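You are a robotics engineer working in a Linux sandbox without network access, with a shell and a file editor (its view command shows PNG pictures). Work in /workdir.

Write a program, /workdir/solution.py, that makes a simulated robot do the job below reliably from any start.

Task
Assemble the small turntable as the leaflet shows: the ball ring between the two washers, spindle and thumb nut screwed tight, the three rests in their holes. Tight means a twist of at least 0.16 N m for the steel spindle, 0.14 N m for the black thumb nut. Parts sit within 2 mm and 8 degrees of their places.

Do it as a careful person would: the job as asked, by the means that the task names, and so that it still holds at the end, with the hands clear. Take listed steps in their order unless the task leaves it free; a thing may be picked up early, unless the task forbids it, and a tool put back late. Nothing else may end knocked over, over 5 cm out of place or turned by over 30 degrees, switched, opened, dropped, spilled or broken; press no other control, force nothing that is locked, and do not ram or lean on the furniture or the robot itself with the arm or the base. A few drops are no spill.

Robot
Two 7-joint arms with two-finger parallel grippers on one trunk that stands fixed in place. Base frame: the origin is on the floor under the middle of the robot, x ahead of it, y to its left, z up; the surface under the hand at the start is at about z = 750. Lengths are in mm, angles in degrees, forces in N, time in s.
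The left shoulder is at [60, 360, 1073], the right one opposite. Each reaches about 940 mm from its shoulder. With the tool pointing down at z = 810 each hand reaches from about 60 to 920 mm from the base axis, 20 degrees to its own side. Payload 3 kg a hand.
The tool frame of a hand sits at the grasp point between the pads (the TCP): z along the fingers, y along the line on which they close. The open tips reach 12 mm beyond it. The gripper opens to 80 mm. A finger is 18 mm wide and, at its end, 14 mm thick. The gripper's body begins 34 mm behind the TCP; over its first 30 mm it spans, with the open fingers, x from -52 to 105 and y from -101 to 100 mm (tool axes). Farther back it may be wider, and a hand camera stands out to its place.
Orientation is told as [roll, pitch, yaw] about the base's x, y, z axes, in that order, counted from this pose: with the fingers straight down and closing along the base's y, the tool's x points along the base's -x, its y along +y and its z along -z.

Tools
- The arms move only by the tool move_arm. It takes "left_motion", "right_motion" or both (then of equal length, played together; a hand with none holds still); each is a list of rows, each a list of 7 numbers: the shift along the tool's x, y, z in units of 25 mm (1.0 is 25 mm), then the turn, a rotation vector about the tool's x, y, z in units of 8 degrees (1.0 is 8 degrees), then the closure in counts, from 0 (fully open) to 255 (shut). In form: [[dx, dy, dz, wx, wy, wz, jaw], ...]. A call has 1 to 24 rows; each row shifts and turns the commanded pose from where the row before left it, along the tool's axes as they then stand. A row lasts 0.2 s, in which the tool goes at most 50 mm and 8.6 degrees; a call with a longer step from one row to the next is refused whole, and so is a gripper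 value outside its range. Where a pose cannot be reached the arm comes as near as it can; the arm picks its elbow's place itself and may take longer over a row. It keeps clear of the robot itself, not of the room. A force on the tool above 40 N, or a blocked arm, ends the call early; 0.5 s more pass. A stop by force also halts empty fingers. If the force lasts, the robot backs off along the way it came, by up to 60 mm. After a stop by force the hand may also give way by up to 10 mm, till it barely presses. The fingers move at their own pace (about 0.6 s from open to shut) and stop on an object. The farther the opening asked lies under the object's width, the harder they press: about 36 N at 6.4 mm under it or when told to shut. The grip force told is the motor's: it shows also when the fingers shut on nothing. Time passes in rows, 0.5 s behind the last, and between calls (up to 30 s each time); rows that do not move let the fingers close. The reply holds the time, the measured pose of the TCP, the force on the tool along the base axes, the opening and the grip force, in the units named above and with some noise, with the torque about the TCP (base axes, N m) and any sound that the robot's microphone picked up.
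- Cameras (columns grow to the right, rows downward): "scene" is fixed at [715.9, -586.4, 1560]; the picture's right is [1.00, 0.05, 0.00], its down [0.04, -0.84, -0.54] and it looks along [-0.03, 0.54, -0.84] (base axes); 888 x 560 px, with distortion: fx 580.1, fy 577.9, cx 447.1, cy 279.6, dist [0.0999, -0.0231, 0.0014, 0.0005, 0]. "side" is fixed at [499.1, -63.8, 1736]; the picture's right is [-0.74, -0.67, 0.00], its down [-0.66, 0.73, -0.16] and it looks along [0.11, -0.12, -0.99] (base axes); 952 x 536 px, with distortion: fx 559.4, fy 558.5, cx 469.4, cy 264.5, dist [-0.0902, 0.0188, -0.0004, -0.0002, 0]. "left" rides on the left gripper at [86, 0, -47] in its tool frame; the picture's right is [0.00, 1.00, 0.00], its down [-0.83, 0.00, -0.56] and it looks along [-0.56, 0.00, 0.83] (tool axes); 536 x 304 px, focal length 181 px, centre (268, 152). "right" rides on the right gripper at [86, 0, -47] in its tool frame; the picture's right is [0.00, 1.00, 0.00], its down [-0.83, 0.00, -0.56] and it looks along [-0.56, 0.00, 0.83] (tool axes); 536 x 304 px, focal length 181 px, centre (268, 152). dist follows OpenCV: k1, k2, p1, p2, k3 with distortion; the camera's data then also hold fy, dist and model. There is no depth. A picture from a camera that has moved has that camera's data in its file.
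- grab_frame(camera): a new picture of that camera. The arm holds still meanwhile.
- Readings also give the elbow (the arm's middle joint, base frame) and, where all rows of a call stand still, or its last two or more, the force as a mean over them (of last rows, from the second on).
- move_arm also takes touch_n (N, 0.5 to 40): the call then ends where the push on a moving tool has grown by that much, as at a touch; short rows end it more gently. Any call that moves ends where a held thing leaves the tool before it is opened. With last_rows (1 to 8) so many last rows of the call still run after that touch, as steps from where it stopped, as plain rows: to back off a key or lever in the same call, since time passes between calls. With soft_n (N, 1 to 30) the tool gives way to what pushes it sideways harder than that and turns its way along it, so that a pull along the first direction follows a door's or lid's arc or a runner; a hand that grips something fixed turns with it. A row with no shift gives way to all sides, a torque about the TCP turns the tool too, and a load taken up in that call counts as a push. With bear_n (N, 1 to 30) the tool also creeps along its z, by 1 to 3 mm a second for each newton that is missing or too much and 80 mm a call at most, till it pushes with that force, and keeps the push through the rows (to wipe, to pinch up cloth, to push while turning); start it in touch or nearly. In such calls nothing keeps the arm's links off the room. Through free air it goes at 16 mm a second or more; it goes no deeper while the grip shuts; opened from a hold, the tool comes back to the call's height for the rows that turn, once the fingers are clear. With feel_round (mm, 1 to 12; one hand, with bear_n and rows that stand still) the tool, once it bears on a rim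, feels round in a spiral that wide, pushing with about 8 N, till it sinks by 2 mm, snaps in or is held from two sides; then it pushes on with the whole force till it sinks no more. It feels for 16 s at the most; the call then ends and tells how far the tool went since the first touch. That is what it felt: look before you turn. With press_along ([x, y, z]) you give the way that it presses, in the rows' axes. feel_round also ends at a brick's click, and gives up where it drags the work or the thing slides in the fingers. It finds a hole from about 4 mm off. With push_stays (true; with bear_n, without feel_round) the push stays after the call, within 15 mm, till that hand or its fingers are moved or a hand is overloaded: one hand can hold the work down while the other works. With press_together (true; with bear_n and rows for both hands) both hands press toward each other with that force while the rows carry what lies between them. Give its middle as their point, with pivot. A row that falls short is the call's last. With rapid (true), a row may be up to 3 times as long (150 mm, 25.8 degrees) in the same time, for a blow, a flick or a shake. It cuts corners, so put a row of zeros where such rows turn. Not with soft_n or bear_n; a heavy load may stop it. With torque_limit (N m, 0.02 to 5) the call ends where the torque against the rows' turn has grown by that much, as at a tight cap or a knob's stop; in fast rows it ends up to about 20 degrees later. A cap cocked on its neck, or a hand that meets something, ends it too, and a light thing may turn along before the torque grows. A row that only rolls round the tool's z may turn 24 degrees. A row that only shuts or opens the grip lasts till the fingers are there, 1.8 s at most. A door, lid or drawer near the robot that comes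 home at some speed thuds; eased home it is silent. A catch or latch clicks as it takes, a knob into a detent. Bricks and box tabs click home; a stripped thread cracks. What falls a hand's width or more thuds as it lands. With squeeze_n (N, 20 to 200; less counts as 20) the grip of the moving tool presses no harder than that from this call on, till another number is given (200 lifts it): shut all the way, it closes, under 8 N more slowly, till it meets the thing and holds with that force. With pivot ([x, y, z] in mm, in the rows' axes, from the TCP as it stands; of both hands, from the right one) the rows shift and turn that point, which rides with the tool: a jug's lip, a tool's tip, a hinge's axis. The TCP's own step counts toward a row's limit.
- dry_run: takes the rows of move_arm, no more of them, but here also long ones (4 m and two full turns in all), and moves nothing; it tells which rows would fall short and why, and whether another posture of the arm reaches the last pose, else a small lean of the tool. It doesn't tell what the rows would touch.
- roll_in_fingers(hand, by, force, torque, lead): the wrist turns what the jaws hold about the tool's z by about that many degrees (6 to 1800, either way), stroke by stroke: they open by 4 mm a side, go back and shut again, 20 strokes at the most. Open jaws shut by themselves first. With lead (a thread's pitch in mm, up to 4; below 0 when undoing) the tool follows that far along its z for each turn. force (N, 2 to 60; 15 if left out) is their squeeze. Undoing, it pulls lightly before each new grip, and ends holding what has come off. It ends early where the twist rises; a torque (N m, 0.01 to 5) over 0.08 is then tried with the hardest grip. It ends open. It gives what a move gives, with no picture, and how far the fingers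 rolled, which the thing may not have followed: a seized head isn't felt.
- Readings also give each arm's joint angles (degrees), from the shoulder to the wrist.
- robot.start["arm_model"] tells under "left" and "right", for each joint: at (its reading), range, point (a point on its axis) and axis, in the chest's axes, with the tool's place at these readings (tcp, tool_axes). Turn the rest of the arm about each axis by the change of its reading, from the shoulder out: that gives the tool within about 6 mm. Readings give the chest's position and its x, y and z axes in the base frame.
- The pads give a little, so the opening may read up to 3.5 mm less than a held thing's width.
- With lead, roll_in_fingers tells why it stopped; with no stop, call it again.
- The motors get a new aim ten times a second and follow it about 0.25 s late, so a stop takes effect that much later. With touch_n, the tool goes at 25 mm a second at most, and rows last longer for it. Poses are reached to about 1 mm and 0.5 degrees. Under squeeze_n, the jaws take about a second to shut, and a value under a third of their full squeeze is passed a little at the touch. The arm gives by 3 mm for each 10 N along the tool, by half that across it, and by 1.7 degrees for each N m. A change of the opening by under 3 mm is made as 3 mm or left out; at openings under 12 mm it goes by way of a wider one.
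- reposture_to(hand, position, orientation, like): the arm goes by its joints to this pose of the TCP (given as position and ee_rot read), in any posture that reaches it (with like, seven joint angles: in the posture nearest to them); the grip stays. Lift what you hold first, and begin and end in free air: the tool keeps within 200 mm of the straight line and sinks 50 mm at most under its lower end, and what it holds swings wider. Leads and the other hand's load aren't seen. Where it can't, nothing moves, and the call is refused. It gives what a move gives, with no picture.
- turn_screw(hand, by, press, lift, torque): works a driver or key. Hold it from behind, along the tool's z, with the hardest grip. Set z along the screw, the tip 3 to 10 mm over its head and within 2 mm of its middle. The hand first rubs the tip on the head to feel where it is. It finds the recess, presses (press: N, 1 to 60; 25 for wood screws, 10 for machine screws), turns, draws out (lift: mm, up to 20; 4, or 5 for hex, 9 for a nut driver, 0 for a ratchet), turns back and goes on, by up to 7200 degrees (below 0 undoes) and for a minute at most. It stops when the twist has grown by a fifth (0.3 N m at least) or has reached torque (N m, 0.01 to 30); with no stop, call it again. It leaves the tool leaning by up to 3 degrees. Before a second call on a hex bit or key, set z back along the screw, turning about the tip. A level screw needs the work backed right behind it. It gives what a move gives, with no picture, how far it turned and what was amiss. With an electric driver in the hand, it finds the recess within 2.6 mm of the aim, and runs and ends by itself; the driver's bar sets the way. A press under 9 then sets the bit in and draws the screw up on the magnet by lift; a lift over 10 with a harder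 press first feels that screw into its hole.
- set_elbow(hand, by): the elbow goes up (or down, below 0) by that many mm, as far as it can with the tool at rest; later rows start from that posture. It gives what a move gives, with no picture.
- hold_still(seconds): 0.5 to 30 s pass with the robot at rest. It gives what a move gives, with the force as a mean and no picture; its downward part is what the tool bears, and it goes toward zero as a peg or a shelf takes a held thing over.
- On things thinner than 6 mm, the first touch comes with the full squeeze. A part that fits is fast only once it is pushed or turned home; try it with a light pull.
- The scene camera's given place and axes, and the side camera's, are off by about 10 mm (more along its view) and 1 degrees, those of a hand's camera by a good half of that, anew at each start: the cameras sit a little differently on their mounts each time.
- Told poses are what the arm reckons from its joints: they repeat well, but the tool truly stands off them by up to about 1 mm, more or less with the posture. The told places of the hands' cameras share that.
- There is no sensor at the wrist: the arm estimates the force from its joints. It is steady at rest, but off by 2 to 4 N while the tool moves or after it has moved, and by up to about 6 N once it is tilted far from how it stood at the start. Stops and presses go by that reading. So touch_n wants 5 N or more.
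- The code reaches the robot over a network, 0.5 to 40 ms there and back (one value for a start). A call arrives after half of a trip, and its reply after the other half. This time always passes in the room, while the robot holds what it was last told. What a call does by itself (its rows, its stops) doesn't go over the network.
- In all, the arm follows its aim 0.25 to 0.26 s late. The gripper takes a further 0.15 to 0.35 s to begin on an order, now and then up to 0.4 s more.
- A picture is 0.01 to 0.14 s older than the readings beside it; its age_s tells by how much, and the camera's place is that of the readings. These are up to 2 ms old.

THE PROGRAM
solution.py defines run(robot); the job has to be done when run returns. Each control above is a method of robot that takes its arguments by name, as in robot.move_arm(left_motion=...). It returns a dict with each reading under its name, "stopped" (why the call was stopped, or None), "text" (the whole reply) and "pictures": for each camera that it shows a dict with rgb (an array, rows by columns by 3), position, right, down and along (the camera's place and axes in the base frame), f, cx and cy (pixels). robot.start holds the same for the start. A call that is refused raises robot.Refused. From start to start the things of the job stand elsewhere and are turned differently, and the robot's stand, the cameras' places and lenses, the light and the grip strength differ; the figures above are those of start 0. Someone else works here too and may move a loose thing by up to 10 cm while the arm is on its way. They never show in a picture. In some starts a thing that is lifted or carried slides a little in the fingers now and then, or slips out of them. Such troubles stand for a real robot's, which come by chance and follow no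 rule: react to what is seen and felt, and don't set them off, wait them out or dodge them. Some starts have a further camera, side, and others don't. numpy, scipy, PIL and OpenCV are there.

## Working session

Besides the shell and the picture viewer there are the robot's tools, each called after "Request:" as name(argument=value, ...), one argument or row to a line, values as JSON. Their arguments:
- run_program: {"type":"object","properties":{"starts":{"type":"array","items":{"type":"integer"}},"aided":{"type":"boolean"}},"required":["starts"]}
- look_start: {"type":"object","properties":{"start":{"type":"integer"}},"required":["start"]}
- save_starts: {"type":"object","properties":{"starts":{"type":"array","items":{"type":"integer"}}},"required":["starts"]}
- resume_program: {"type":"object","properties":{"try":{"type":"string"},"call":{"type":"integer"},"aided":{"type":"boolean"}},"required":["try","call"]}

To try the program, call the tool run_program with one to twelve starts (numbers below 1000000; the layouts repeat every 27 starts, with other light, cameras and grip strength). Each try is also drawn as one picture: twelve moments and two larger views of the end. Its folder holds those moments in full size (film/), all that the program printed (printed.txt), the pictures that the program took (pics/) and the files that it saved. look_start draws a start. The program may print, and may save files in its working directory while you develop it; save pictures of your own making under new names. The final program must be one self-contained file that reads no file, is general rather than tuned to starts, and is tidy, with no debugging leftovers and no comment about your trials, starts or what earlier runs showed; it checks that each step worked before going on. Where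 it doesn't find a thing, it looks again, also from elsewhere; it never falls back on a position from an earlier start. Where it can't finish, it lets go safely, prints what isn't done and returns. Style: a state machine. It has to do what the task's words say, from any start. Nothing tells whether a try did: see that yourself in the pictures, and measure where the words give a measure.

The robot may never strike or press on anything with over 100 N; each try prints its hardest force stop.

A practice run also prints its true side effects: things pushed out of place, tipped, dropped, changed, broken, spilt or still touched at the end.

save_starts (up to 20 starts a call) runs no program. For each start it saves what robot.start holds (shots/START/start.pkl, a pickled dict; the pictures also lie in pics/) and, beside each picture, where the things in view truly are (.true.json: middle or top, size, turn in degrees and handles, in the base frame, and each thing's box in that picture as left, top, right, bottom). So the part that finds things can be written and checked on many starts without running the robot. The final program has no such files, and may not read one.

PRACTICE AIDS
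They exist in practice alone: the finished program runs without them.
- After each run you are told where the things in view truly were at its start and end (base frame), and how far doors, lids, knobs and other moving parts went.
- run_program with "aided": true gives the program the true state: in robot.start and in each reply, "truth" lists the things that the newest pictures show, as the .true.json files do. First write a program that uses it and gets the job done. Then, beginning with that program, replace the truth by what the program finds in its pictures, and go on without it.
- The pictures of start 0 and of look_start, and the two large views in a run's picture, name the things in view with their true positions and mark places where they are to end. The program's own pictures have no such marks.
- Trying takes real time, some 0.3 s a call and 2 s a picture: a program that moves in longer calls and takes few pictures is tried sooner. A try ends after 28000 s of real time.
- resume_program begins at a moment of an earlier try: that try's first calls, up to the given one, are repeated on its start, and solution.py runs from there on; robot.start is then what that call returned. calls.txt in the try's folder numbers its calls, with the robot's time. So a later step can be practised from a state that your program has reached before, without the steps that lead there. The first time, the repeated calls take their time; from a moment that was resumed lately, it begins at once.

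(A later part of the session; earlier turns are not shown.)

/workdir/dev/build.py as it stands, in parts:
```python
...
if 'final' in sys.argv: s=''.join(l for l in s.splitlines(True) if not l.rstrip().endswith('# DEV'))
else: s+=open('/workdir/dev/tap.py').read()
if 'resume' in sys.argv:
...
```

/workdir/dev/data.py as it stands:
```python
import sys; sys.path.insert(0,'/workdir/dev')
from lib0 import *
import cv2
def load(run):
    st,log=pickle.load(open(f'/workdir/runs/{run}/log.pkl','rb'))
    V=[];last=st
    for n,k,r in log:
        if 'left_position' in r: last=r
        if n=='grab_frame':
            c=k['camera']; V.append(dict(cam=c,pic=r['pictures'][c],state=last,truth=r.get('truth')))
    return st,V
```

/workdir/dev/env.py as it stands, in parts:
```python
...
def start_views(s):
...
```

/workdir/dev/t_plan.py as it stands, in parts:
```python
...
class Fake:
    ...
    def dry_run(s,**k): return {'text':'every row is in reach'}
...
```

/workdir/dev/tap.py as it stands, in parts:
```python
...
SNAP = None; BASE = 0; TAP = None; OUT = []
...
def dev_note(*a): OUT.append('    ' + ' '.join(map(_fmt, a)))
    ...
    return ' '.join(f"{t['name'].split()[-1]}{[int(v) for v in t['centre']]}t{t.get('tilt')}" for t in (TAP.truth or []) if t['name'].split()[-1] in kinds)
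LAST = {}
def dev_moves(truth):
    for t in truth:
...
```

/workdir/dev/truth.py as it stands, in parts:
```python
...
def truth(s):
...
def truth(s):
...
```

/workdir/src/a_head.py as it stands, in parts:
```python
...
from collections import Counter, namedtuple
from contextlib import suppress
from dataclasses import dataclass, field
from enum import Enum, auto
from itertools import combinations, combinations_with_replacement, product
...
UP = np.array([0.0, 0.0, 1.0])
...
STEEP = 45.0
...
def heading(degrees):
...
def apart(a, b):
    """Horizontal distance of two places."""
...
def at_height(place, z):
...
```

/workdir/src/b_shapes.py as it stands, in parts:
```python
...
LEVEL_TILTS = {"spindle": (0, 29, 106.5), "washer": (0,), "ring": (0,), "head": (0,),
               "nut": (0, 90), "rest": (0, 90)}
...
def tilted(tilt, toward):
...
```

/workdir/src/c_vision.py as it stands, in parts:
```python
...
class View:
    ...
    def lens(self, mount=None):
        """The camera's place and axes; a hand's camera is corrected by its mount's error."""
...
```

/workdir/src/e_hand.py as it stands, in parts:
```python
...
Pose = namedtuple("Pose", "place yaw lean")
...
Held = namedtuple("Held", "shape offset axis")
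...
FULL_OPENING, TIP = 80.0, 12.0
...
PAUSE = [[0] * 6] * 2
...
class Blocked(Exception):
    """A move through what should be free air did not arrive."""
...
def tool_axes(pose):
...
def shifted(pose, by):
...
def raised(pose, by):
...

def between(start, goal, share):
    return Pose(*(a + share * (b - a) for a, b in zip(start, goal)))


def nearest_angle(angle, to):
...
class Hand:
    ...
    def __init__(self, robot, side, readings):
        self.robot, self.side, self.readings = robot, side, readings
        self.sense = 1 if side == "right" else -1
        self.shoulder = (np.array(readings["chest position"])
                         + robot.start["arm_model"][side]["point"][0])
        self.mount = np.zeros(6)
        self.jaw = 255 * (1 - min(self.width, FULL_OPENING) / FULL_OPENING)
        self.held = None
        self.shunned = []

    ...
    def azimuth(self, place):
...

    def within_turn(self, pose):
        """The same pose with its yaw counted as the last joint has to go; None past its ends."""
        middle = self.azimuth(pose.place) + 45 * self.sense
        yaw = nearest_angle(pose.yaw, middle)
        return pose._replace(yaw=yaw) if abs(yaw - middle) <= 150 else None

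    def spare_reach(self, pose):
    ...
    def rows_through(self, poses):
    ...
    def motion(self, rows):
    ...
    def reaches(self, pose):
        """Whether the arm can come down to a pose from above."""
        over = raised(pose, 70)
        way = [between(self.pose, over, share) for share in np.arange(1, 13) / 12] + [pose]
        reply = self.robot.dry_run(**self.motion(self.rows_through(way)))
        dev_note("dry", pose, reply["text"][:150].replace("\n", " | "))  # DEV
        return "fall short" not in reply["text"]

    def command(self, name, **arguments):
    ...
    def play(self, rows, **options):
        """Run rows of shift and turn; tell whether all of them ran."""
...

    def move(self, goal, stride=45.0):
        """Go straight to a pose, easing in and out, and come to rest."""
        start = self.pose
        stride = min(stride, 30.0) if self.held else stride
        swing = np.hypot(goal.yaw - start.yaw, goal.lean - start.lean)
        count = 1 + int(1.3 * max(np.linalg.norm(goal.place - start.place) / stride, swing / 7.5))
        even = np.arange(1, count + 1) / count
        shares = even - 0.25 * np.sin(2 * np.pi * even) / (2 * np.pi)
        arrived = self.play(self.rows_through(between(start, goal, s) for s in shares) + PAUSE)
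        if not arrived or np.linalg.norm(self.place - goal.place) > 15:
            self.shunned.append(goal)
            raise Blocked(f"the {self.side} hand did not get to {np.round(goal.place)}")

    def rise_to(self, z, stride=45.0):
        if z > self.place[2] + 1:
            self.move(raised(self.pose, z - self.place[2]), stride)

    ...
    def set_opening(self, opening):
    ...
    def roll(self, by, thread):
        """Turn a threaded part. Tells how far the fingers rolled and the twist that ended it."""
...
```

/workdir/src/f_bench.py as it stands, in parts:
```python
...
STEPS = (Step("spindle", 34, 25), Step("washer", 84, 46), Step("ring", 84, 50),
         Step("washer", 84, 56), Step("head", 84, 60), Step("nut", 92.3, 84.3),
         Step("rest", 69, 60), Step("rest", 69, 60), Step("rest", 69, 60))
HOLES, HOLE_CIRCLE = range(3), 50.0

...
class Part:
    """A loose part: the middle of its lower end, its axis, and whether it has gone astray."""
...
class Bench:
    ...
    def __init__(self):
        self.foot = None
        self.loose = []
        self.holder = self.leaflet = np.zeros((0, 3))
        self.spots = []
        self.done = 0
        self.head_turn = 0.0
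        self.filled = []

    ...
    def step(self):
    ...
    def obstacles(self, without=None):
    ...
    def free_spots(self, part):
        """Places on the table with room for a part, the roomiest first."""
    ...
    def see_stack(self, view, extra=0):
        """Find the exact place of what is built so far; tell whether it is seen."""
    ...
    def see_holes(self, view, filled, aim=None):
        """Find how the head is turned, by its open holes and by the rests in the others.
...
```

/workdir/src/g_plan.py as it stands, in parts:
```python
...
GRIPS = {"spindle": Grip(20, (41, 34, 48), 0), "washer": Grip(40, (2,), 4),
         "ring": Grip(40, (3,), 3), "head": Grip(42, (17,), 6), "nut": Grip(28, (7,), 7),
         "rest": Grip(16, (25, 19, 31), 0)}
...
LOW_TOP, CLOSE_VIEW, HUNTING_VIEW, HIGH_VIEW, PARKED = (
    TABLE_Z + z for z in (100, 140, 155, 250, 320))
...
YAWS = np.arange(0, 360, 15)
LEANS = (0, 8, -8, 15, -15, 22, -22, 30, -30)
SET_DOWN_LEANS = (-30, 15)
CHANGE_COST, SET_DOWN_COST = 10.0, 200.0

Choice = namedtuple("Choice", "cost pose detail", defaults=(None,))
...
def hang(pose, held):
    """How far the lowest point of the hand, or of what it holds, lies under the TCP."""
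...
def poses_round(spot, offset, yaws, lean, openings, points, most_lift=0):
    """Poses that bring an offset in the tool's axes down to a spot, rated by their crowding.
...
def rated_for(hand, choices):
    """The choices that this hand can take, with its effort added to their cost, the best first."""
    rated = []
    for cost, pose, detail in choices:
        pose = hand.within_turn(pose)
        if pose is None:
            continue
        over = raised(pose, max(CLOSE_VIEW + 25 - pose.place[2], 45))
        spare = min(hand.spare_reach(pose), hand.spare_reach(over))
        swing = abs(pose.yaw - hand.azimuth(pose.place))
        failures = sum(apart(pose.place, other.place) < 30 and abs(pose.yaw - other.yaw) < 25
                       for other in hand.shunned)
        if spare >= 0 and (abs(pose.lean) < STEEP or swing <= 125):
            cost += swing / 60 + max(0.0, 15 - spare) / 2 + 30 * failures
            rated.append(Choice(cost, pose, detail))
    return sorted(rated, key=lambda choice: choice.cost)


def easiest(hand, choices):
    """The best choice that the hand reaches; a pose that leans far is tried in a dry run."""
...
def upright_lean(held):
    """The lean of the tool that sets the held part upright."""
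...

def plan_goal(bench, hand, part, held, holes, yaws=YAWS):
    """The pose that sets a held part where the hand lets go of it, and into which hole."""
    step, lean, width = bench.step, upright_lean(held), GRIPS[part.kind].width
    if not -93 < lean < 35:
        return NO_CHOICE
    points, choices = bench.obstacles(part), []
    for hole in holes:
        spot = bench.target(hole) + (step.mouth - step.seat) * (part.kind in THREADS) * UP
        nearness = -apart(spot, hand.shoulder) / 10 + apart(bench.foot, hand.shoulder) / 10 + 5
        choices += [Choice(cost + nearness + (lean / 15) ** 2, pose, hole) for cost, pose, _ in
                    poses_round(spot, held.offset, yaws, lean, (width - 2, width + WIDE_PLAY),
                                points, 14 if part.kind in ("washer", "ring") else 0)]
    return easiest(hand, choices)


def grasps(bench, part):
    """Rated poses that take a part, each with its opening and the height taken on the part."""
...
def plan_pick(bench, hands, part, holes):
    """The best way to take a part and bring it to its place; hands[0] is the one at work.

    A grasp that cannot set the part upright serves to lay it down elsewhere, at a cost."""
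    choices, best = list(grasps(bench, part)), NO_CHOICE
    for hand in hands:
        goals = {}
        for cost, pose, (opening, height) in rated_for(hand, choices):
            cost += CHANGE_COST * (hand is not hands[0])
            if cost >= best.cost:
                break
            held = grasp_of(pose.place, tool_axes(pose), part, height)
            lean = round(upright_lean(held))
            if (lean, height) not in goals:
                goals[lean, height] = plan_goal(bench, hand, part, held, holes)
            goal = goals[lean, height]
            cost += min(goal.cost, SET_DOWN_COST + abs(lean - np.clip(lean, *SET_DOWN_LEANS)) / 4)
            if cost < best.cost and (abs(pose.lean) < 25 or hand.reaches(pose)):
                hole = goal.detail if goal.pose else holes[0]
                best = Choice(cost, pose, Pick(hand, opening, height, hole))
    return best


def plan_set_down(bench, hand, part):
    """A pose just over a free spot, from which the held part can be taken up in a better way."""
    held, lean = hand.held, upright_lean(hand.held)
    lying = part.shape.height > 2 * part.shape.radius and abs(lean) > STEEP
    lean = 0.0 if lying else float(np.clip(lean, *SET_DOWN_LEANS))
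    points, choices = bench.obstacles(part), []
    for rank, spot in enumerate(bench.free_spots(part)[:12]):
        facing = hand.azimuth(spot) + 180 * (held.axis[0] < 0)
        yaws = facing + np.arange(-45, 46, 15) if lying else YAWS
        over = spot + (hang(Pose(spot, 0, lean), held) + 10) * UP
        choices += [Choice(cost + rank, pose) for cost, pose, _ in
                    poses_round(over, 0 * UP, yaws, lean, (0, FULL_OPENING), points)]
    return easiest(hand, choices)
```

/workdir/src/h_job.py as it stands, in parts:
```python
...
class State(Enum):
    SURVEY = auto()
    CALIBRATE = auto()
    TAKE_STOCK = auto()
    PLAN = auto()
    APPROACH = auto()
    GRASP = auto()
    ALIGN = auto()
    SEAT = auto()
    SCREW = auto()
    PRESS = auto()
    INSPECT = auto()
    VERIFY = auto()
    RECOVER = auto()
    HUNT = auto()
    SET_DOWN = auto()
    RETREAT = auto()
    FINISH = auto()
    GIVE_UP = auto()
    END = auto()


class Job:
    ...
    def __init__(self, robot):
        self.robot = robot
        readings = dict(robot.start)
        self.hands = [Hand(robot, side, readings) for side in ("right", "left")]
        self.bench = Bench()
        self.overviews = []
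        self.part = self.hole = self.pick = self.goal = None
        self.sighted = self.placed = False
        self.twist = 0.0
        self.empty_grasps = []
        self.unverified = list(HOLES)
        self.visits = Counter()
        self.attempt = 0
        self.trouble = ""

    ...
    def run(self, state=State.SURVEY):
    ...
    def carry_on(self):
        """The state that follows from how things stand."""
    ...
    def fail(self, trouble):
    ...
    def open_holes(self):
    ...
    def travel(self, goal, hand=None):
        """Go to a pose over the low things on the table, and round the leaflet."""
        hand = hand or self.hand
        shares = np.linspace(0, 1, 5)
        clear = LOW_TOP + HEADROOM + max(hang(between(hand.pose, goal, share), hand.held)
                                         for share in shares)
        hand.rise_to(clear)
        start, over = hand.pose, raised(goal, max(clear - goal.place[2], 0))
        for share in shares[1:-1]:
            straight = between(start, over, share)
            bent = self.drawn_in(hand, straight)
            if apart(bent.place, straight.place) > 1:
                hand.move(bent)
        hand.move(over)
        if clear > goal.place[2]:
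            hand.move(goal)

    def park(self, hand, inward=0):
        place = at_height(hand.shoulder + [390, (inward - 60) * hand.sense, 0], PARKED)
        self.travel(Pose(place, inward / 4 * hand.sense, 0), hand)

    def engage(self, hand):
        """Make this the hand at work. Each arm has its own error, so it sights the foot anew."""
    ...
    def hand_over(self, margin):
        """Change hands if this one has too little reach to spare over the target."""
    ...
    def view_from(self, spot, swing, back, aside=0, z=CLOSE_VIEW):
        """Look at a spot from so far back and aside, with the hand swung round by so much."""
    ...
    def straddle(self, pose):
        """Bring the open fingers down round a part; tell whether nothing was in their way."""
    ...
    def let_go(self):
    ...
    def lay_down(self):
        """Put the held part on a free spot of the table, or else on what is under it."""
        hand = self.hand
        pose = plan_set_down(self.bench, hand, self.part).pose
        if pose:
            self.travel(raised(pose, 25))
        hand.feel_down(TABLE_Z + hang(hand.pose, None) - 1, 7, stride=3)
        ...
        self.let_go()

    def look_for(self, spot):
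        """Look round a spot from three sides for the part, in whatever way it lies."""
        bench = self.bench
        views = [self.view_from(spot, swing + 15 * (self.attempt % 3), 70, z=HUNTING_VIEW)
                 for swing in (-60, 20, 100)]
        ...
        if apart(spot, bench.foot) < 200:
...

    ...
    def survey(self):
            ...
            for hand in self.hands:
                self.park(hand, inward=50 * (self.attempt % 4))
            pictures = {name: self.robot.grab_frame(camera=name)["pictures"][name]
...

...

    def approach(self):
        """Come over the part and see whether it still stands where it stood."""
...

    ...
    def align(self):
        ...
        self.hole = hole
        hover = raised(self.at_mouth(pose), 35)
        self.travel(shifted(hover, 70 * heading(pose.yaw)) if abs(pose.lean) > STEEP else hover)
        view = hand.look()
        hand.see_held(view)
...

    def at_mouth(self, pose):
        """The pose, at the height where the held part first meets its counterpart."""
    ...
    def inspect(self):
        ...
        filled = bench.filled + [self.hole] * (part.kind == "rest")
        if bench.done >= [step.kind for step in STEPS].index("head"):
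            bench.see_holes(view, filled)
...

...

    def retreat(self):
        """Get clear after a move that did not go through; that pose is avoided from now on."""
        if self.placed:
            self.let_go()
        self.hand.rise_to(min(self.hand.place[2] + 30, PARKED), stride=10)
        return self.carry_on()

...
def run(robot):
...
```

```bash
cd /workdir; python - <<'E'
import re
def sub(f,a,b,n=1):
    s=open(f).read(); assert s.count(a)==n,(f,a,s.count(a)); open(f,'w').write(s.replace(a,b))
sub('src/a_head.py','from contextlib import suppress\n','from contextlib import suppress\nfrom copy import copy\n')
sub('src/e_hand.py','''        over = raised(pose, 70)
        way = [between(self.pose, over, share) for share in np.arange(1, 13) / 12] + [pose]
        reply = self.robot.dry_run(**self.motion(self.rows_through(way)))
''','''        way = [between(self.pose, raised(pose, 70), share) for share in np.arange(1, 9) / 8]
        reply = self.robot.dry_run(**self.motion(self.rows_through(way + [pose])))
''')
sub('src/e_hand.py','''        return "fall short" not in reply["text"]
''','''        short_rows = reply.get(f"{self.side} hand would fall short", "").split("(")[0]
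        return not any(int(row) >= len(way) for row in re.findall(r"\\d+", short_rows))
''')
sub('src/e_hand.py','''    def within_turn(self, pose):
        """The same pose with its yaw counted as the last joint has to go; None past its ends."""
        middle = self.azimuth(pose.place) + 45 * self.sense
        yaw = nearest_angle(pose.yaw, middle)
        return pose._replace(yaw=yaw) if abs(yaw - middle) <= 150 else None
''','''    def middle_yaw(self, place):
        return self.azimuth(place) + 45 * self.sense

    def spare_turn(self, pose):
        return 150 - abs(pose.yaw - self.middle_yaw(pose.place))
''')
sub('src/g_plan.py','''        pose = hand.within_turn(pose)
        if pose is None:
            continue
''','''        pose = pose._replace(yaw=nearest_angle(pose.yaw, hand.middle_yaw(pose.place)))
''')
sub('src/g_plan.py','''        if spare >= 0 and (abs(pose.lean) < STEEP or swing <= 125):
''','''        if min(spare, hand.spare_turn(pose)) >= 0 and (abs(pose.lean) < STEEP or swing <= 125):
''')
sub('src/g_plan.py','''        nearness = -apart(spot, hand.shoulder) / 10 + apart(bench.foot, hand.shoulder) / 10 + 5
        choices += [Choice(cost + nearness + (lean / 15) ** 2, pose, hole) for cost, pose, _ in
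''','''        # The far holes are filled first: a rest that has fallen over can go only into a near one.
        nearness = HOLE_CIRCLE + apart(bench.foot, hand.shoulder) - apart(spot, hand.shoulder)
        extra = (lean / 15) ** 2 + nearness / 10 * (abs(lean) < STEEP)
        choices += [Choice(cost + extra, pose, hole) for cost, pose, _ in
''')
sub('src/g_plan.py','SET_DOWN_LEANS = (-30, 15)\n','SET_DOWN_LEANS = (-50, 22)\nHEAD_TURNS = np.arange(-160, 181, 20)\n')
sub('src/g_plan.py','''            cost += min(goal.cost, SET_DOWN_COST + abs(lean - np.clip(lean, *SET_DOWN_LEANS)) / 4)
''','''            laying = laying_lean(part.kind, lean)
            cost += min(goal.cost, SET_DOWN_COST + abs(laying - np.clip(laying, *SET_DOWN_LEANS)))
''')
sub('src/g_plan.py','''def plan_goal(''','''def laying_lean(kind, lean):
    """The lean for laying down a part that this lean would set upright.

    A rest cannot stand on its pin, and the camera is in the way of leaning far forward."""
    stays_lying = {"rest": abs(lean), "spindle": lean}.get(kind, 0) > STEEP
    return lean - np.sign(lean) * LEVEL_TILTS[kind][-1] * stays_lying


def plan_goal(''')
s=open('src/g_plan.py').read()
s=s[:s.index('def plan_set_down')]+'''def plan_set_down(bench, hands, part):
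    """A pose just over a free spot, from which the held part can be taken up in a better way."""
    hand, other = hands
    lean = float(np.clip(laying_lean(part.kind, upright_lean(hand.held)), *SET_DOWN_LEANS))
    points, choices = bench.obstacles(part), []
    for rank, spot in enumerate(bench.free_spots(part)[:20]):
        over = Pose(spot + (hang(Pose(spot, 0, lean), hand.held) + 10) * UP, 0, lean)
        extra = rank / 2 + max(0.0, 40 - other.spare_reach(over)) / 8
        for cost, pose, _ in poses_round(over.place, 0 * UP, YAWS, lean, (0, FULL_OPENING), points):
            # What lies with its top toward the robot is the easiest to take up again.
            pointing = tool_axes(pose) @ hand.held.axis @ heading(hand.azimuth(spot))
            choices.append(Choice(cost + extra + 8 * (1 + pointing * TOP_SENSE), pose))
    return easiest(hand, choices)


def plan_head_turn(bench, hands, part, holes):
    """The turn of the head that brings an open hole to a hand that holds a rest nearly level."""
    axis = tilted(95, 0)
    held = Held(part.shape, -GRIPS[part.kind].heights[0] * axis, axis)
    costs = []
    for by in HEAD_TURNS:
        turned = copy(bench)
        turned.head_turn += by
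        costs.append([min(plan_goal(turned, hand, part, held, holes).cost, SET_DOWN_COST)
                      for hand in hands])
    costs = np.array(costs)
    costs += (np.roll(costs, 1, 0) + np.roll(costs, -1, 0)) / 10
    return int(HEAD_TURNS[np.argmin(costs.min(1) + abs(HEAD_TURNS) / 20 - 30 * (HEAD_TURNS == 0))])
'''
open('src/g_plan.py','w').write(s)
E
python - <<'E'
exec(open('/workdir/dev/env.py').read())
# which way does a lying part's top point for a camera-up goal?  yaw 0, lean 0 tool
ax=tool_axes(Pose(0,0,0)); a=tilted(95,0); print('held axis in base for yaw 0:',ax@a,'upright lean',upright_lean(Held(None,0,a)))
E
```

```text
held axis in base for yaw 0: [-1.   -0.    0.09] upright lean -85.0
```

```bash
cd /workdir; python - <<'E'
def sub(f,a,b,n=1):
    s=open(f).read(); assert s.count(a)==n,(f,a,s.count(a)); open(f,'w').write(s.replace(a,b))
sub('src/g_plan.py','pointing * TOP_SENSE','pointing')
J='src/h_job.py'
sub(J,'    SET_DOWN = auto()\n','    SET_DOWN = auto()\n    TURN_HEAD = auto()\n')
sub(J,'plan_set_down(self.bench, hand, self.part)','plan_set_down(self.bench, self.hands, self.part)')
s=open(J).read()
a=s.index('        bench = self.bench\n        parts = sorted('); b=s.index('    def approach(self)')
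s=s[:a]+'''        bench, holes = self.bench, self.open_holes()
        parts = [part for part in bench.loose if part.kind == bench.step.kind]
        if any(part.strayed for part in parts):
            self.park(self.hand)
        picks = {part: plan_pick(bench, self.hands, part, holes) for part in parts}
        self.part = min(parts, key=lambda part: picks[part].cost - 100 * part.strayed)
        self.pick = picks[self.part]
        dev_note("plan", self.pick.cost, self.pick.pose, self.pick.detail and (self.pick.detail.hand.side, *self.pick.detail[1:]))  # DEV
        if self.pick.pose is None:
            return State.HUNT
        if self.part.kind == "rest" and self.pick.cost >= SET_DOWN_COST:
            self.head_turn = plan_head_turn(bench, self.hands, self.part, holes)
            dev_note("head turn", self.head_turn)  # DEV
            if self.head_turn:
                return State.TURN_HEAD
        self.hole = self.pick.detail.hole
        if self.pick.detail.hand is not self.hand:
            self.engage(self.pick.detail.hand)
        return State.APPROACH if self.sighted else State.CALIBRATE

'''+s[b:]
s=s.replace('''    def retreat(self):''','''    def turn_head(self):
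        """Turn the head by its hub, to bring an open hole within the hand's reach."""
        self.hole = None
        if self.hand_over(margin=5):
            return self.carry_on()
        hand, bench, by = self.hand, self.bench, self.turn_due
        grips = grasps(bench, Part("head", bench.foot + STEPS[HEAD_STEP].seat * UP))
        for _, pose, (opening, _) in rated_for(hand, grips):
            turned = pose._replace(yaw=pose.yaw + by)
            if pose.lean == 0 and hand.spare_turn(turned) >= 0:
                break
        else:
            return self.fail("the head cannot be reached to turn it")
        self.travel(raised(pose, 45))
        hand.set_opening(opening)
        if self.straddle(pose):
            hand.set_opening(0)
            dev_note("hub", hand.width, dev_yaws())  # DEV
            hand.move(turned._replace(place=hand.place))
            hand.set_opening(opening)
            bench.head_turn += by
        view = self.view_from(bench.foot, 0, 40)
        dev_note("turned", dev_yaws())  # DEV
        if not bench.see_stack(view):
            return State.SURVEY
        bench.see_holes(view, bench.filled)
        return self.carry_on()

    def retreat(self):''')
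s=s.replace('self.head_turn','self.turn_due').replace('        self.twist = 0.0\n        self.empty','        self.twist = self.turn_due = 0.0\n        self.empty')
s=s.replace('''bench.done >= [step.kind for step in STEPS].index("head")''','bench.done >= HEAD_STEP')
open(J,'w').write(s)
sub('src/f_bench.py','HOLES, HOLE_CIRCLE =','HEAD_STEP = [step.kind for step in STEPS].index("head")\nHOLES, HOLE_CIRCLE =')
sub('dev/tap.py','LAST = {}\n','''def dev_yaws():
    return ' '.join(f"{t['name'].split()[-1]}{np.round(t['centre'],1)}y{t['yaw']}" for t in (TAP.truth or []) if t['name'].split()[-1] in ('foot', 'head', 'nut', 'spindle'))
LAST = {}
''')
E
grep -n "^#4[2-5].*PLAN" runs/029_start8/notes.txt | cut -c1-200; python dev/build.py resume 029_start8 433
```

```text
350:#433 t908 8 rest PLAN foot[684, 109, 767]t0 rest[707, 64, 830]t0 rest[635, 113, 830]t0 rest[703, -112, 774]t90
363:#454 t948 8 rest PLAN foot[684, 109, 767]t0 rest[707, 64, 830]t0 rest[635, 113, 830]t0 rest[495, 2, 758]t90
/workdir/runs/029_start8 PLAN
1906 lines
```

Request:
resume_program(
  try="029_start8",
  call=433,
  aided=true,
)

```text
start 8: the program ran to its end; ended at 1023 s after 90 calls; force stops 0; side effects: none; picture: runs/030_start8/film.png
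truly, at the start (base frame, mm): iron turntable foot middle [687.0, 108.0, 767.0], turned 60.0 degrees; steel washer middle [687.0, -72.0, 776.0], turned -44.0 degrees; brass ball ring middle [782.0, 25.0, 777.0], turned -44.0 degrees; steel washer middle [734.0, -23.0, 776.0], turned -44.0 degrees; turntable head middle [517.0, 221.0, 761.0], turned -34.0 degrees; red pot rest middle [794.0, -68.0, 777.0], turned -44.0 degrees; red pot rest middle [762.0, -101.0, 777.0], turned -44.0 degrees; red pot rest middle [730.0, -134.0, 777.0], turned -44.0 degrees; steel spindle middle [842.0, -20.0, 791.0], turned 136.0 degrees; black thumb nut middle [498.0, 4.0, 755.0], turned 165.0 degrees; parts holder middle [762.0, -50.0, 763.0], turned -44.0 degrees
truly, at the end (base frame, mm): iron turntable foot middle [684.0, 109.0, 767.0], turned 60.0 degrees; steel washer middle [685.0, 109.0, 798.0], turned -48.0 degrees; brass ball ring middle [684.0, 109.0, 803.0], turned -61.0 degrees; steel washer middle [684.0, 109.0, 808.0], turned 23.0 degrees; turntable head middle [685.0, 109.0, 821.0], turned 70.0 degrees; red pot rest middle [723.0, 142.0, 830.0], turned 120.0 degrees; red pot rest middle [692.0, 60.0, 830.0], turned 40.0 degrees; red pot rest middle [508.0, 11.0, 758.0], turned -46.0 degrees; steel spindle middle [684.0, 109.0, 809.0], turned -112.0 degrees; black thumb nut middle [684.0, 109.0, 840.0], turned -169.0 degrees
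ALIGN was cut short: the right hand did not get to [579. 185. 909.]
RETREAT was cut short: the right hand did not get to [587. 148. 939.]
RETREAT was cut short: the right hand did not get to [587. 148. 939.]
RETREAT was cut short: the right hand did not get to [586. 148. 939.]
RETREAT was cut short: the right hand did not get to [586. 148. 939.]
RETREAT was cut short: the right hand did not get to [586. 148. 939.]
RETREAT was cut short: the right hand did not get to [586. 148. 939.]
RETREAT was cut short: the right hand did not get to [586. 148. 939.]
RETREAT was cut short: the right hand did not get to [586. 148. 939.]
RETREAT was cut short: the right hand did not get to [586. 148. 939.]
RETREAT was cut short: the right hand did not get to [586. 148. 939.]
Not finished: RETREAT was tried 10 times. Still to fit: rest.
```

```bash
cd /workdir; grep -v "dry" runs/030_start8/notes.txt | cut -c1-260 | head -60; python dev/calls.py 030 2>/dev/null | tail -5; cat dev/calls.py
```

```text
#433 t908 8 rest PLAN foot[684, 109, 767]t0 rest[707, 64, 830]t0 rest[635, 113, 830]t0 rest[703, -112, 774]t90
    plan 248.37 ([ 703.14 -111.31  780.07] -5.84 8) (right 32.00 19 0)
    head turn 100
#443 t912 8 rest TURN_HEAD 
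    hub 41.00 foot[684. 109. 767.]y60.0 head[685. 109. 822.]y-34.0 spindle[684. 109. 809.]y-112.0 nut[684. 109. 840.]y-169.0
    turned foot[684. 109. 767.]y60.0 head[685. 109. 821.]y70.0 spindle[684. 109. 809.]y-112.0 nut[684. 109. 840.]y-169.0
    stack [ 0.37  0.41 -0.  ] 0.90 0.81
    holes 4 2.73 0.68
    hole 0 [ 0.14  0.17 -0.  ] 1.00
#454 t945 8 rest PLAN foot[684, 109, 767]t0 rest[723, 142, 830]t0 rest[692, 60, 830]t0 rest[703, -112, 774]t90
    plan 91.64 ([ 691.29 -113.22  785.07] 9.16 22) (right 24.00 31 0)
#468 t950 8 rest APPROACH 
    stray 0.87
#472 t961 8 rest GRASP foot[684, 109, 767]t0 rest[723, 142, 830]t0 rest[692, 60, 830]t0 rest[703, -112, 774]t90
    early touch [-0.49 -0.58  2.53]
#476 t966 8 rest PLAN foot[684, 109, 767]t0 rest[723, 142, 830]t0 rest[692, 60, 830]t0 rest[703, -112, 774]t90
    plan 96.71 ([ 691.29 -113.22  785.07] -20.84 30) (right 32.00 31 0)
#492 t972 8 rest APPROACH 
    stray 0.86
#496 t982 8 rest GRASP foot[684, 109, 767]t0 rest[723, 142, 830]t0 rest[692, 60, 830]t0 rest[703, -112, 774]t90
    grasp [ 0.41 -0.38  0.83] 14.40 34.40
#501 t989 8 rest ALIGN 
    goal 21.47 ([628.48 135.77 840.49] 135.00 -59.95) 0
    BLOCKED the right hand did not get to [579. 185. 909.] None ([587.  148.  908.9] 117.80 -50.20)
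#506 t999 8 rest RETREAT 
    BLOCKED the right hand did not get to [587. 148. 939.] None ([586.6 147.9 909.3] 117.72 -50.00)
#507 t999 8 rest RETREAT 
    BLOCKED the right hand did not get to [587. 148. 939.] None ([586.5 148.  909.1] 117.72 -50.00)
#508 t1000 8 rest RETREAT 
    BLOCKED the right hand did not get to [586. 148. 939.] None ([586.5 148.  909.1] 117.72 -50.00)
#509 t1001 8 rest RETREAT 
    BLOCKED the right hand did not get to [586. 148. 939.] None ([586.5 147.9 909.2] 117.72 -50.00)
#510 t1002 8 rest RETREAT 
    BLOCKED the right hand did not get to [586. 148. 939.] None ([586.5 148.  909.2] 117.72 -50.00)
#511 t1002 8 rest RETREAT 
    BLOCKED the right hand did not get to [586. 148. 939.] None ([586.5 148.  909.2] 117.72 -50.00)
#512 t1003 8 rest RETREAT 
    BLOCKED the right hand did not get to [586. 148. 939.] None ([586.5 148.  909.2] 117.72 -50.00)
#513 t1004 8 rest RETREAT 
    BLOCKED the right hand did not get to [586. 148. 939.] None ([586.5 148.  909.2] 117.72 -50.00)
#514 t1004 8 rest RETREAT 
    BLOCKED the right hand did not get to [586. 148. 939.] None ([586.5 147.9 909.2] 117.72 -50.00)
#515 t1005 8 rest RETREAT 
    BLOCKED the right hand did not get to [586. 148. 939.] None ([586.5 147.9 909.2] 117.72 -50.00)
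#516 t1006 8 rest GIVE_UP foot[684, 109, 767]t0 rest[723, 142, 830]t0 rest[692, 60, 830]t0 rest[592, 139, 894]t10
import sys,pickle,glob,numpy as np
run=glob.glob(f'/workdir/runs/{sys.argv[1]}*')[0];st,log=pickle.load(open(run+'/log.pkl','rb'));h=sys.argv[4] if len(sys.argv)>4 else 'right'
for i in range(int(sys.argv[2]),min(len(log),int(sys.argv[3]))):
    n,k,r=log[i]
    if n=='dry_run': continue
    if n=='grab_frame': print(i,n,k,[(t['name'].split()[-1],t['centre'],t['tilt']) for t in r.get('truth',[]) if t['name'].split()[-1] in sys.argv[5:]]);continue
    m=k.get(h+'_motion');extra=[l for l in r['text'].split('\n') if not l.startswith(('left','right','chest','clock'))]
    print(i,n,(len(m),np.round(np.sum(m,0)[:3]*25,1).tolist(),round(m[0][6])) if m else '',{a:b for a,b in k.items() if 'motion' not in a},r[h+'_position'],r[h+'_ee_rot'],'F',r[h+'_force'],'w',r[h+'_gripper_width'],r[h+'_gripper_force'],' '.join(extra)[:200])
```

```bash
cd /workdir; python - <<'E'
import pickle,glob,numpy as np
st,log=pickle.load(open('runs/030_start8/log.pkl','rb'))
for i in range(66,77):
    n,k,r=log[i]
    print(i+433,n,len(k.get('right_motion',[])),r.get('right_position'),r.get('right_ee_rot'),r.get('right_joint angles'),r.get('right_elbow'),r.get('left_position'),[l[:330] for l in r['text'].split('\n') if not l.startswith(('left_','right_','chest','clock'))])
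print(st['arm_model']['right']['range'] if 'arm_model' in st else '')
E
```

```text
499 move_arm 1 [691.7, -113.6, 785.9] [0.1, -30.0, -20.9] [1.3, 45.7, 22.8, 102.9, -80.7, 33.1, 105.7] [337.9, -322.0, 1238.9] [448.7, 419.1, 1070.6] ["right joints allow a turn about the tool's z of: [10.0, -310.0]"]
500 move_arm 6 [690.9, -114.0, 800.5] [0.0, -30.0, -20.9] [0.7, 43.7, 23.5, 104.1, -79.0, 33.5, 104.3] [332.9, -324.0, 1248.9] [448.8, 419.1, 1070.6] ["right joints allow a turn about the tool's z of: [10.0, -310.0]"]
501 dry_run 9 None None None None None ['every row is in reach']
502 move_arm 7 [691.2, -113.2, 908.9] [0.0, -30.0, -20.9] [-4.9, 31.8, 30.8, 108.6, -66.5, 37.7, 92.8] [288.8, -337.0, 1304.1] [448.7, 419.1, 1070.6] ["right joints allow a turn about the tool's z of: [30.0, -300.0]"]
503 move_arm 24 [595.8, 100.9, 908.8] [-0.1, 37.7, 95.4] [33.0, 67.1, 38.6, 44.3, -58.3, 107.7, -36.9] [297.1, -144.9, 1136.9] [448.8, 418.9, 1070.7] ["right joints allow a turn about the tool's z of: [160.0, -170.0]"]
504 move_arm 2 [595.8, 100.9, 908.8] [-0.1, 37.7, 95.9] [32.7, 66.7, 38.7, 45.2, -58.4, 107.3, -37.0] [298.0, -146.0, 1139.0] [448.8, 419.0, 1070.6] ["right joints allow a turn about the tool's z of: [160.0, -170.0]"]
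505 move_arm 10 [587.0, 148.0, 908.9] [0.0, 50.2, 117.8] [43.6, 69.5, 31.3, 41.8, -70.0, 105.7, -53.1] [263.0, -108.1, 1118.0] [448.7, 418.8, 1070.7] ['right hand out of reach, approached as far as the arm can: row 5 (row 5: the arm would meet the other arm; short by 8.0 mm and 4.0 degrees)', "right joints allow a turn about the tool's z of: [170.0, -150.0]"]
506 move_arm 6 [586.6, 147.9, 909.3] [0.1, 50.0, 117.8] [43.4, 69.2, 31.5, 42.2, -69.8, 105.6, -52.9] [263.1, -109.0, 1119.0] [448.8, 419.0, 1070.7] ['right hand out of reach, approached as far as the arm can: row 1 (row 1: the arm would meet the other arm; short by 6.0 mm and 0.0 degrees)', "right joints allow a turn about the tool's z of: [170.0, -150.0]"]
507 move_arm 6 [586.5, 148.0, 909.1] [0.1, 50.0, 117.8] [43.4, 69.2, 31.5, 42.2, -69.8, 105.6, -52.9] [263.1, -109.0, 1119.0] [448.8, 419.0, 1070.6] ['right hand out of reach, approached as far as the arm can: row 1 (row 1: the arm would meet the other arm; short by 6.0 mm and 0.0 degrees)', "right joints allow a turn about the tool's z of: [170.0, -150.0]"]
508 move_arm 6 [586.5, 148.0, 909.1] [0.1, 50.0, 117.8] [43.4, 69.2, 31.5, 42.2, -69.8, 105.6, -52.9] [263.1, -109.0, 1119.0] [448.8, 419.0, 1070.6] ['right hand out of reach, approached as far as the arm can: row 1 (row 1: the arm would meet the other arm; short by 6.0 mm and 0.0 degrees)', "right joints allow a turn about the tool's z of: [170.0, -150.0]"]
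509 move_arm 6 [586.5, 147.9, 909.2] [0.1, 50.0, 117.8] [43.4, 69.2, 31.5, 42.2, -69.8, 105.6, -52.9] [263.1, -109.0, 1119.0] [448.8, 419.0, 1070.6] ['right hand out of reach, approached as far as the arm can: row 1 (row 1: the arm would meet the other arm; short by 6.0 mm and 0.0 degrees)', "right joints allow a turn about the tool's z of: [170.0, -150.0]"]
[[-164.0, 164.0], [-99.0, 99.0], [-164.0, 164.0], [6.0, 174.0], [-164.0, 164.0], [-33.0, 179.0], [-209.0, 119.0]]
```

```bash
cd /workdir; python - <<'E'
import cv2,numpy as np,glob
ims=[]
for s in (0,5,8,13,17,22):
    f=glob.glob(f'shots/{s}/pics/*scene.png')[0]; ims.append(cv2.resize(cv2.imread(f),(533,336)))
cv2.imwrite('view/a.png',np.vstack([np.hstack(ims[:3]),np.hstack(ims[3:])]))
E
```

```text
(no output)
```

View /workdir/view/a.png

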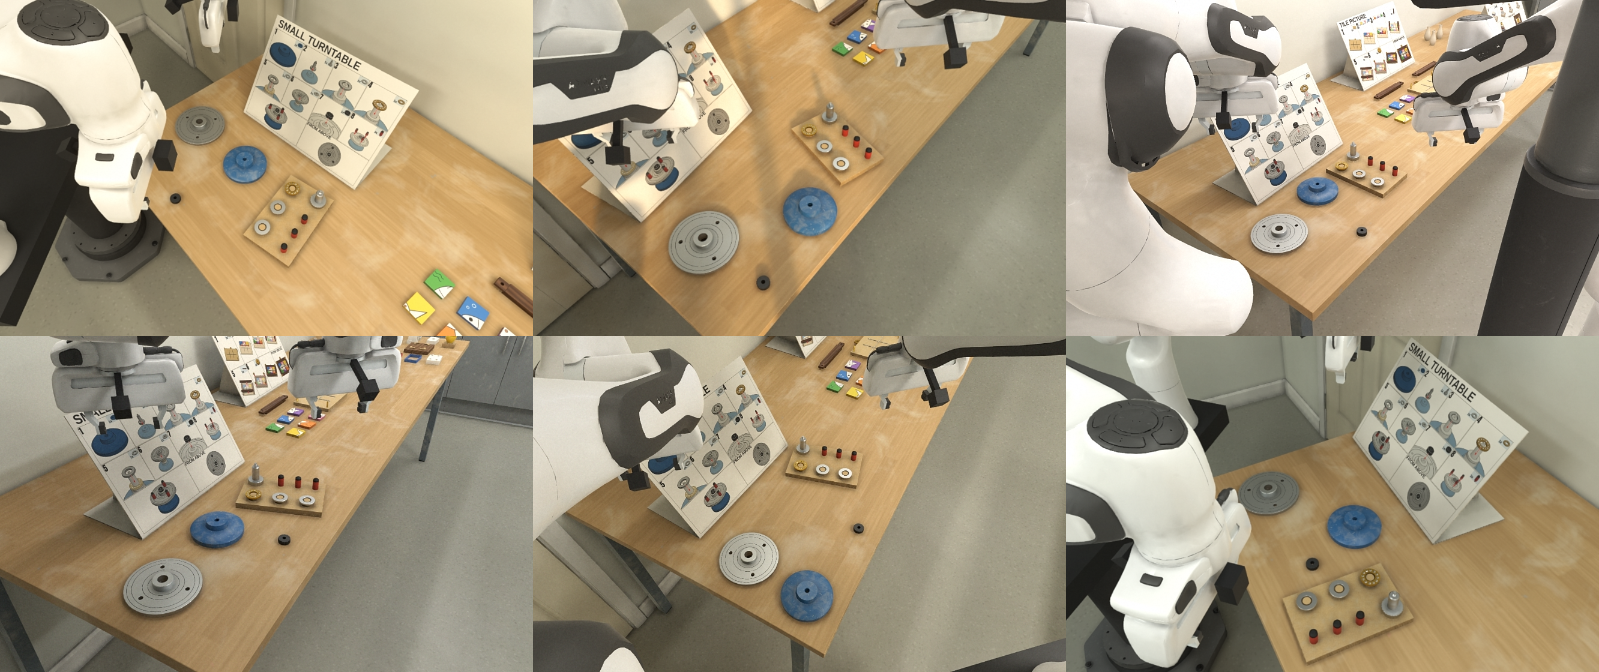

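```bash
cd /workdir; python - <<'E'
exec(open('/workdir/dev/env.py').read())
def ground(s,u,v,z=0):
    w=start_views(s)['scene'];p,A=w.lens();k=888/533
    d=A@np.array([*((np.array([u*k,v*k])-w.centre)/w.focal),1]);return (p+d*(z-p[2])/d[2])[:2].round()
print(0,ground(0,160,62),ground(0,215,85),ground(0,200,95))
print(5,ground(5,5,215),ground(5,100,325))
print(17,ground(17,75,210),ground(17,140,305))
print(22,ground(22,150,60),ground(22,210,50),ground(22,290,80))
print([ (s,int(truth(s)['leaflet'][0][3]),truth(s)['foot'][0][:2].astype(int).tolist()) for s in range(27) if 'leaflet' in truth(s)])
E
```

```text
0 [ -90. 1233.] [ 304. 1034.] [223. 943.]
5 [1142. 1089.] [608. 606.]
17 [1234.  858.] [672. 572.]
22 [-593. 1484.] [-274. 1706.] [ 314. 1541.]
[(0, -39, [649, -69]), (1, -49, [655, -88]), (3, -46, [535, 29]), (4, -41, [720, -81]), (5, -37, [567, -22]), (6, -36, [567, -35]), (7, -49, [701, -11]), (9, -56, [677, 127]), (10, -30, [642, 36]), (11, -48, [588, 113]), (12, -45, [692, 64]), (13, -46, [654, 28]), (14, -31, [583, -137]), (16, -35, [650, -29]), (17, -48, [397, 76]), (18, -55, [653, 40]), (19, -51, [688, 123]), (20, -88, [493, -408]), (21, -50, [607, -43]), (22, -50, [682, 112]), (23, -50, [631, 97]), (24, -39, [648, -40]), (25, -59, [589, -78]), (26, -49, [633, -86])]
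```

```bash
cd /workdir; python dev/calls.py 030 35 44 right rest | cut -c1-330
```

```text
35 move_arm (15, [-226.1, 288.2, 225.4], 70) {} [691.5, -114.0, 887.0] [-0.1, -21.8, 9.1] F [1.4, -0.1, -0.7] w 58.5 0.1 
36 move_arm (4, [19.4, 0.8, 48.2], 70) {} [691.8, -114.1, 835.4] [-0.2, -21.7, 9.1] F [1.4, 1.2, -0.5] w 58.5 0.0 
37 move_arm (1, [0.0, 0.0, 0.0], 178) {} [691.7, -114.1, 835.4] [-0.3, -22.2, 9.2] F [0.9, 0.8, -0.6] w 24.6 0.1 
38 grab_frame {'camera': 'right'} [('rest', [723.0, 142.0, 830.0], 0), ('rest', [692.0, 60.0, 830.0], 0), ('rest', [703.0, -112.0, 774.0], 90)]
39 move_arm (3, [9.8, 1.1, 23.3], 178) {} [691.2, -112.3, 809.9] [0.4, -22.0, 8.9] F [1.5, 0.8, -1.1] w 24.6 0.1 
40 move_arm (4, [0.0, -0.9, -0.0], 178) {} [691.8, -113.2, 809.7] [0.4, -21.9, 8.9] F [0.3, 0.7, -0.9] w 24.6 0.1 
41 move_arm (4, [0.2, 0.0, -0.1], 178) {} [691.6, -113.4, 810.4] [0.4, -21.9, 8.9] F [0.4, 1.0, -0.4] w 24.6 0.1 
42 move_arm (6, [9.4, -0.2, 23.5], 178) {'touch_n': 8} [690.8, -113.8, 787.6] [0.4, -21.9, 8.9] F [0.9, -0.4, 1.1] w 24.6 0.1 stopped in row 6 (right hand): the force on the tool changed by as much as was asked; the commanded pose now lies on the row's line, as far along as the tool got
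43 move_arm (5, [-37.6, 0.2, -93.5], 178) {} [691.0, -113.0, 888.5] [-0.2, -21.8, 9.1] F [-0.4, -0.1, -1.7] w 24.6 0.0 
```

```bash
cd /workdir; python - <<'E'
def sub(f,a,b,n=1):
    s=open(f).read(); assert s.count(a)==n,(f,a,s.count(a)); open(f,'w').write(s.replace(a,b))
H='src/e_hand.py';J='src/h_job.py';P='src/g_plan.py'
sub(H,'''def between(start''','''def standing_off(pose, by):
    """So much above a pose; a hand that is nearly level also draws back, to see past itself."""
    return shifted(pose, by * UP + 70 * heading(pose.yaw) * (abs(pose.lean) > STEEP))


def between(start''')
sub(H,'''        way = [between(self.pose, raised(pose, 70), share) for share in np.arange(1, 9) / 8]
        reply = self.robot.dry_run(**self.motion(self.rows_through(way + [pose])))
''','''        way = [between(self.pose, standing_off(pose, 70), share) for share in np.arange(1, 9) / 8]
        reply = self.robot.dry_run(**self.motion(self.rows_through(way + [raised(pose, 30), pose])))
''')
s=open(H).read();a=s.index('    def move(self, goal');b=s.index('    def rise_to')
s=s[:a]+'''    def glide(self, goal, stride):
        """Go straight to a pose, easing in and out, and tell whether the hand came to rest there."""
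        start = self.pose
        stride = min(stride, 30.0) if self.held else stride
        swing = np.hypot(goal.yaw - start.yaw, goal.lean - start.lean)
        count = 1 + int(1.3 * max(np.linalg.norm(goal.place - start.place) / stride, swing / 7.5))
        even = np.arange(1, count + 1) / count
        shares = even - 0.25 * np.sin(2 * np.pi * even) / (2 * np.pi)
        ran = self.play(self.rows_through(between(start, goal, share) for share in shares) + PAUSE)
        return ran and np.linalg.norm(self.place - goal.place) < 15

    def move(self, goal, stride=45.0):
        """Go to a pose through free air, or else back to where the move began."""
        start = self.pose
        if not self.glide(goal, stride):
            dev_note("short", self.pose, self.readings["text"].split("\\n")[-3:])  # DEV
            self.glide(start, stride / 2)
            raise Blocked(f"the {self.side} hand did not get to {np.round(goal.place)}")

'''+s[b:]
s=s.replace('        self.held = None\n        self.shunned = []','        self.held = self.aim = None\n        self.shunned = []')
open(H,'w').write(s)
sub(P,'''        failures = sum(apart(pose.place, other.place) < 30 and abs(pose.yaw - other.yaw) < 25
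                       for other in hand.shunned)
''','''        failures = sum(apart(pose.place, other.place) < 80 and abs(pose.yaw - other.yaw) < 25
                       and abs(pose.lean - other.lean) < 25 for other in hand.shunned)
''')
sub(J,'''        hand = hand or self.hand
''','''        hand = hand or self.hand
        hand.aim = goal
''')
sub(J,'''        hover = raised(self.at_mouth(pose), 35)
        self.travel(shifted(hover, 70 * heading(pose.yaw)) if abs(pose.lean) > STEEP else hover)
''','''        self.travel(standing_off(self.at_mouth(pose), 35))
''')
sub(J,'''    def park(self, hand, inward=0):
        place = at_height(hand.shoulder + [390, (inward - 60) * hand.sense, 0], PARKED)
        self.travel(Pose(place, inward / 4 * hand.sense, 0), hand)
''','''    def park(self, hand, ahead=230, outward=230):
        place = at_height(hand.shoulder + [ahead, -outward * hand.sense, 0], PARKED)
        self.travel(Pose(place, 0, 0), hand)
''')
sub(J,'self.park(hand, inward=50 * (self.attempt % 4))','self.park(hand, 390 + 40 * (self.attempt % 2), 60 - 50 * (self.attempt % 4))')
sub(J,'''        """Get clear after a move that did not go through; that pose is avoided from now on."""
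        if self.placed:
            self.let_go()
        self.hand.rise_to(min(self.hand.place[2] + 30, PARKED), stride=10)
''','''        """After a move that did not go through, its aim is avoided from now on."""
        if self.hand.aim:
            self.hand.shunned.append(self.hand.aim)
        if self.placed:
            self.let_go()
''')
E
python dev/build.py resume 029_start8 433
```

```text
/workdir/runs/029_start8 PLAN
1918 lines
```

```bash
cd /workdir; cat > dev/x_repark.py <<'E'
def experiment(job):
    job.park(job.hands[1])
    job.run(State[SNAP[0]])
E
python dev/build.py resume 029_start8 433 dev/x_repark.py
```

```text
/workdir/runs/029_start8 PLAN
1921 lines
```

Request:
resume_program(
  try="029_start8",
  call=433,
  aided=true,
)

```text
start 8: the program ran to its end; ended at 1081 s after 121 calls; force stops 0; side effects: none; picture: runs/031_start8/film.png
truly, at the start (base frame, mm): iron turntable foot middle [687.0, 108.0, 767.0], turned 60.0 degrees; steel washer middle [687.0, -72.0, 776.0], turned -44.0 degrees; brass ball ring middle [782.0, 25.0, 777.0], turned -44.0 degrees; steel washer middle [734.0, -23.0, 776.0], turned -44.0 degrees; turntable head middle [517.0, 221.0, 761.0], turned -34.0 degrees; red pot rest middle [794.0, -68.0, 777.0], turned -44.0 degrees; red pot rest middle [762.0, -101.0, 777.0], turned -44.0 degrees; red pot rest middle [730.0, -134.0, 777.0], turned -44.0 degrees; steel spindle middle [842.0, -20.0, 791.0], turned 136.0 degrees; black thumb nut middle [498.0, 4.0, 755.0], turned 165.0 degrees; parts holder middle [762.0, -50.0, 763.0], turned -44.0 degrees
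truly, at the end (base frame, mm): iron turntable foot middle [684.0, 109.0, 767.0], turned 60.0 degrees; turntable head middle [685.0, 109.0, 821.0], turned 69.0 degrees; red pot rest middle [724.0, 141.0, 830.0], turned 119.0 degrees; red pot rest middle [692.0, 60.0, 830.0], turned 39.0 degrees; red pot rest middle [638.0, 127.0, 830.0], turned 12.0 degrees; black thumb nut middle [684.0, 109.0, 840.0], turned -169.0 degrees
The rest has slipped out of the fingers.
The turntable is assembled.
```

```bash
cd /workdir; grep -v "dry" runs/031_start8/notes.txt | cut -c1-200 | sed -n 9,60p
```

```text
    hole 0 [0.02 0.22 0.  ] 1.00
#457 t951 8 rest PLAN foot[684, 109, 767]t0 rest[723, 142, 830]t0 rest[692, 60, 830]t0 rest[703, -112, 774]t90
    plan 91.64 ([ 691.29 -113.22  785.07] 9.16 22) (right 24.00 31 0)
#472 t957 8 rest APPROACH 
    stray 0.88
#476 t969 8 rest GRASP foot[684, 109, 767]t0 rest[723, 142, 830]t0 rest[692, 60, 830]t0 rest[703, -112, 774]t90
    early touch [0.21 0.42 2.83]
#478 t971 8 rest PLAN foot[684, 109, 767]t0 rest[723, 142, 830]t0 rest[692, 60, 830]t0 rest[703, -112, 774]t90
    plan 96.71 ([ 691.29 -113.22  785.07] -20.84 30) (right 32.00 31 0)
#494 t978 8 rest APPROACH 
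    stray 0.85
#498 t990 8 rest GRASP foot[684, 109, 767]t0 rest[723, 142, 830]t0 rest[692, 60, 830]t0 rest[703, -112, 774]t90
    grasp [0.41 0.12 0.73] 14.40 33.80
#502 t996 8 rest ALIGN 
    goal 21.27 ([627.88 135.6  840.66] 135.00 -59.90) 0
    SOUND heard: thud
#505 t998 8 rest RECOVER 
    DROPPED [680.5 -90.2 909.3] stopped in row 4 (right hand): the held thing left the tool; the commanded pose is now the measured one
#506 t1000 8 rest HUNT 
    hunt (([ 718.76 -108.31  774.66] 90.00 0.82) ([677.8  -98.56 774.79] 90.00 0.65) ([685.15 -89.95 772.73] 90.00 0.30) ([701.28 -81.36 747.25] 45.37 0.23))
    truth rest[723, 142, 830]t0 rest[692, 60, 830]t0 rest[699, -104, 774]t90
    found [ 699.31 -103.64  774.66] [-0.97  0.23 -0.  ]
#512 t1010 8 rest PLAN foot[684, 109, 767]t0 rest[723, 142, 830]t0 rest[692, 60, 830]t0 rest[699, -104, 774]t90
    plan 86.09 ([ 694.45 -102.47  784.66] -28.49 22) (right 32.00 25 0)
#520 t1022 8 rest APPROACH 
    stray 0.86
#524 t1034 8 rest GRASP foot[684, 109, 767]t0 rest[723, 142, 830]t0 rest[692, 60, 830]t0 rest[699, -104, 774]t90
    grasp [0.35 0.07 0.34] 14.40 34.00
#528 t1039 8 rest ALIGN 
    goal 37.22 ([627.22 132.48 834.72] 150.00 -67.72) 0
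    held [0.31 0.   0.4 ] swing 0 1.00 (0.97 0.63 0.73 0.69 0.89 0.60 0.69 0.46 0.66)
    stack [ 0.21 -0.12 -0.  ] 0.92 0.78
    holes 0 1.60 0.56
    hole 0 [0.02 0.33 0.  ] 1.00
#535 t1051 8 rest SEAT foot[684, 109, 767]t0 rest[723, 142, 830]t0 rest[692, 60, 830]t0 rest[577, 162, 874]t0
    entry [0.29 0.06 2.48]
    seat True [0.13 0.27 0.39] (4.60 0.10 3.50) stopped in row 8 (ri
#540 t1059 8 rest INSPECT foot[684, 109, 767]t0 rest[724, 141, 830]t0 rest[692, 60, 830]t0 rest[638, 127, 830]t0
    stack [ 1.47 -0.27  0.  ] 0.91 0.80
    holes 0 2.18 0.58
    inspect [-0.13  0.14  1.01] 0.14 0.96
#546 t1070 9 - VERIFY 
#546 t1070 8 rest INSPECT foot[684, 109, 767]t0 rest[724, 141, 830]t0 rest[692, 60, 830]t0 rest[638, 127, 830]t0
    stack [-0.22  0.1   0.  ] 0.90 0.82
    holes 0 2.69 0.27
    inspect [ 0.34 -0.32  1.36] 0.64 1.00
#548 t1071 9 - VERIFY 
#548 t1071 8 rest INSPECT foot[684, 109, 767]t0 rest[724, 141, 830]t0 rest[692, 60, 830]t0 rest[638, 127, 830]t0
    stack [-0.11  0.27  0.  ] 0.89 0.75
    holes 0 2.20 0.64
    inspect [-0.65 -0.08 -0.06] 0.12 0.96
#550 t1073 9 - VERIFY 
```

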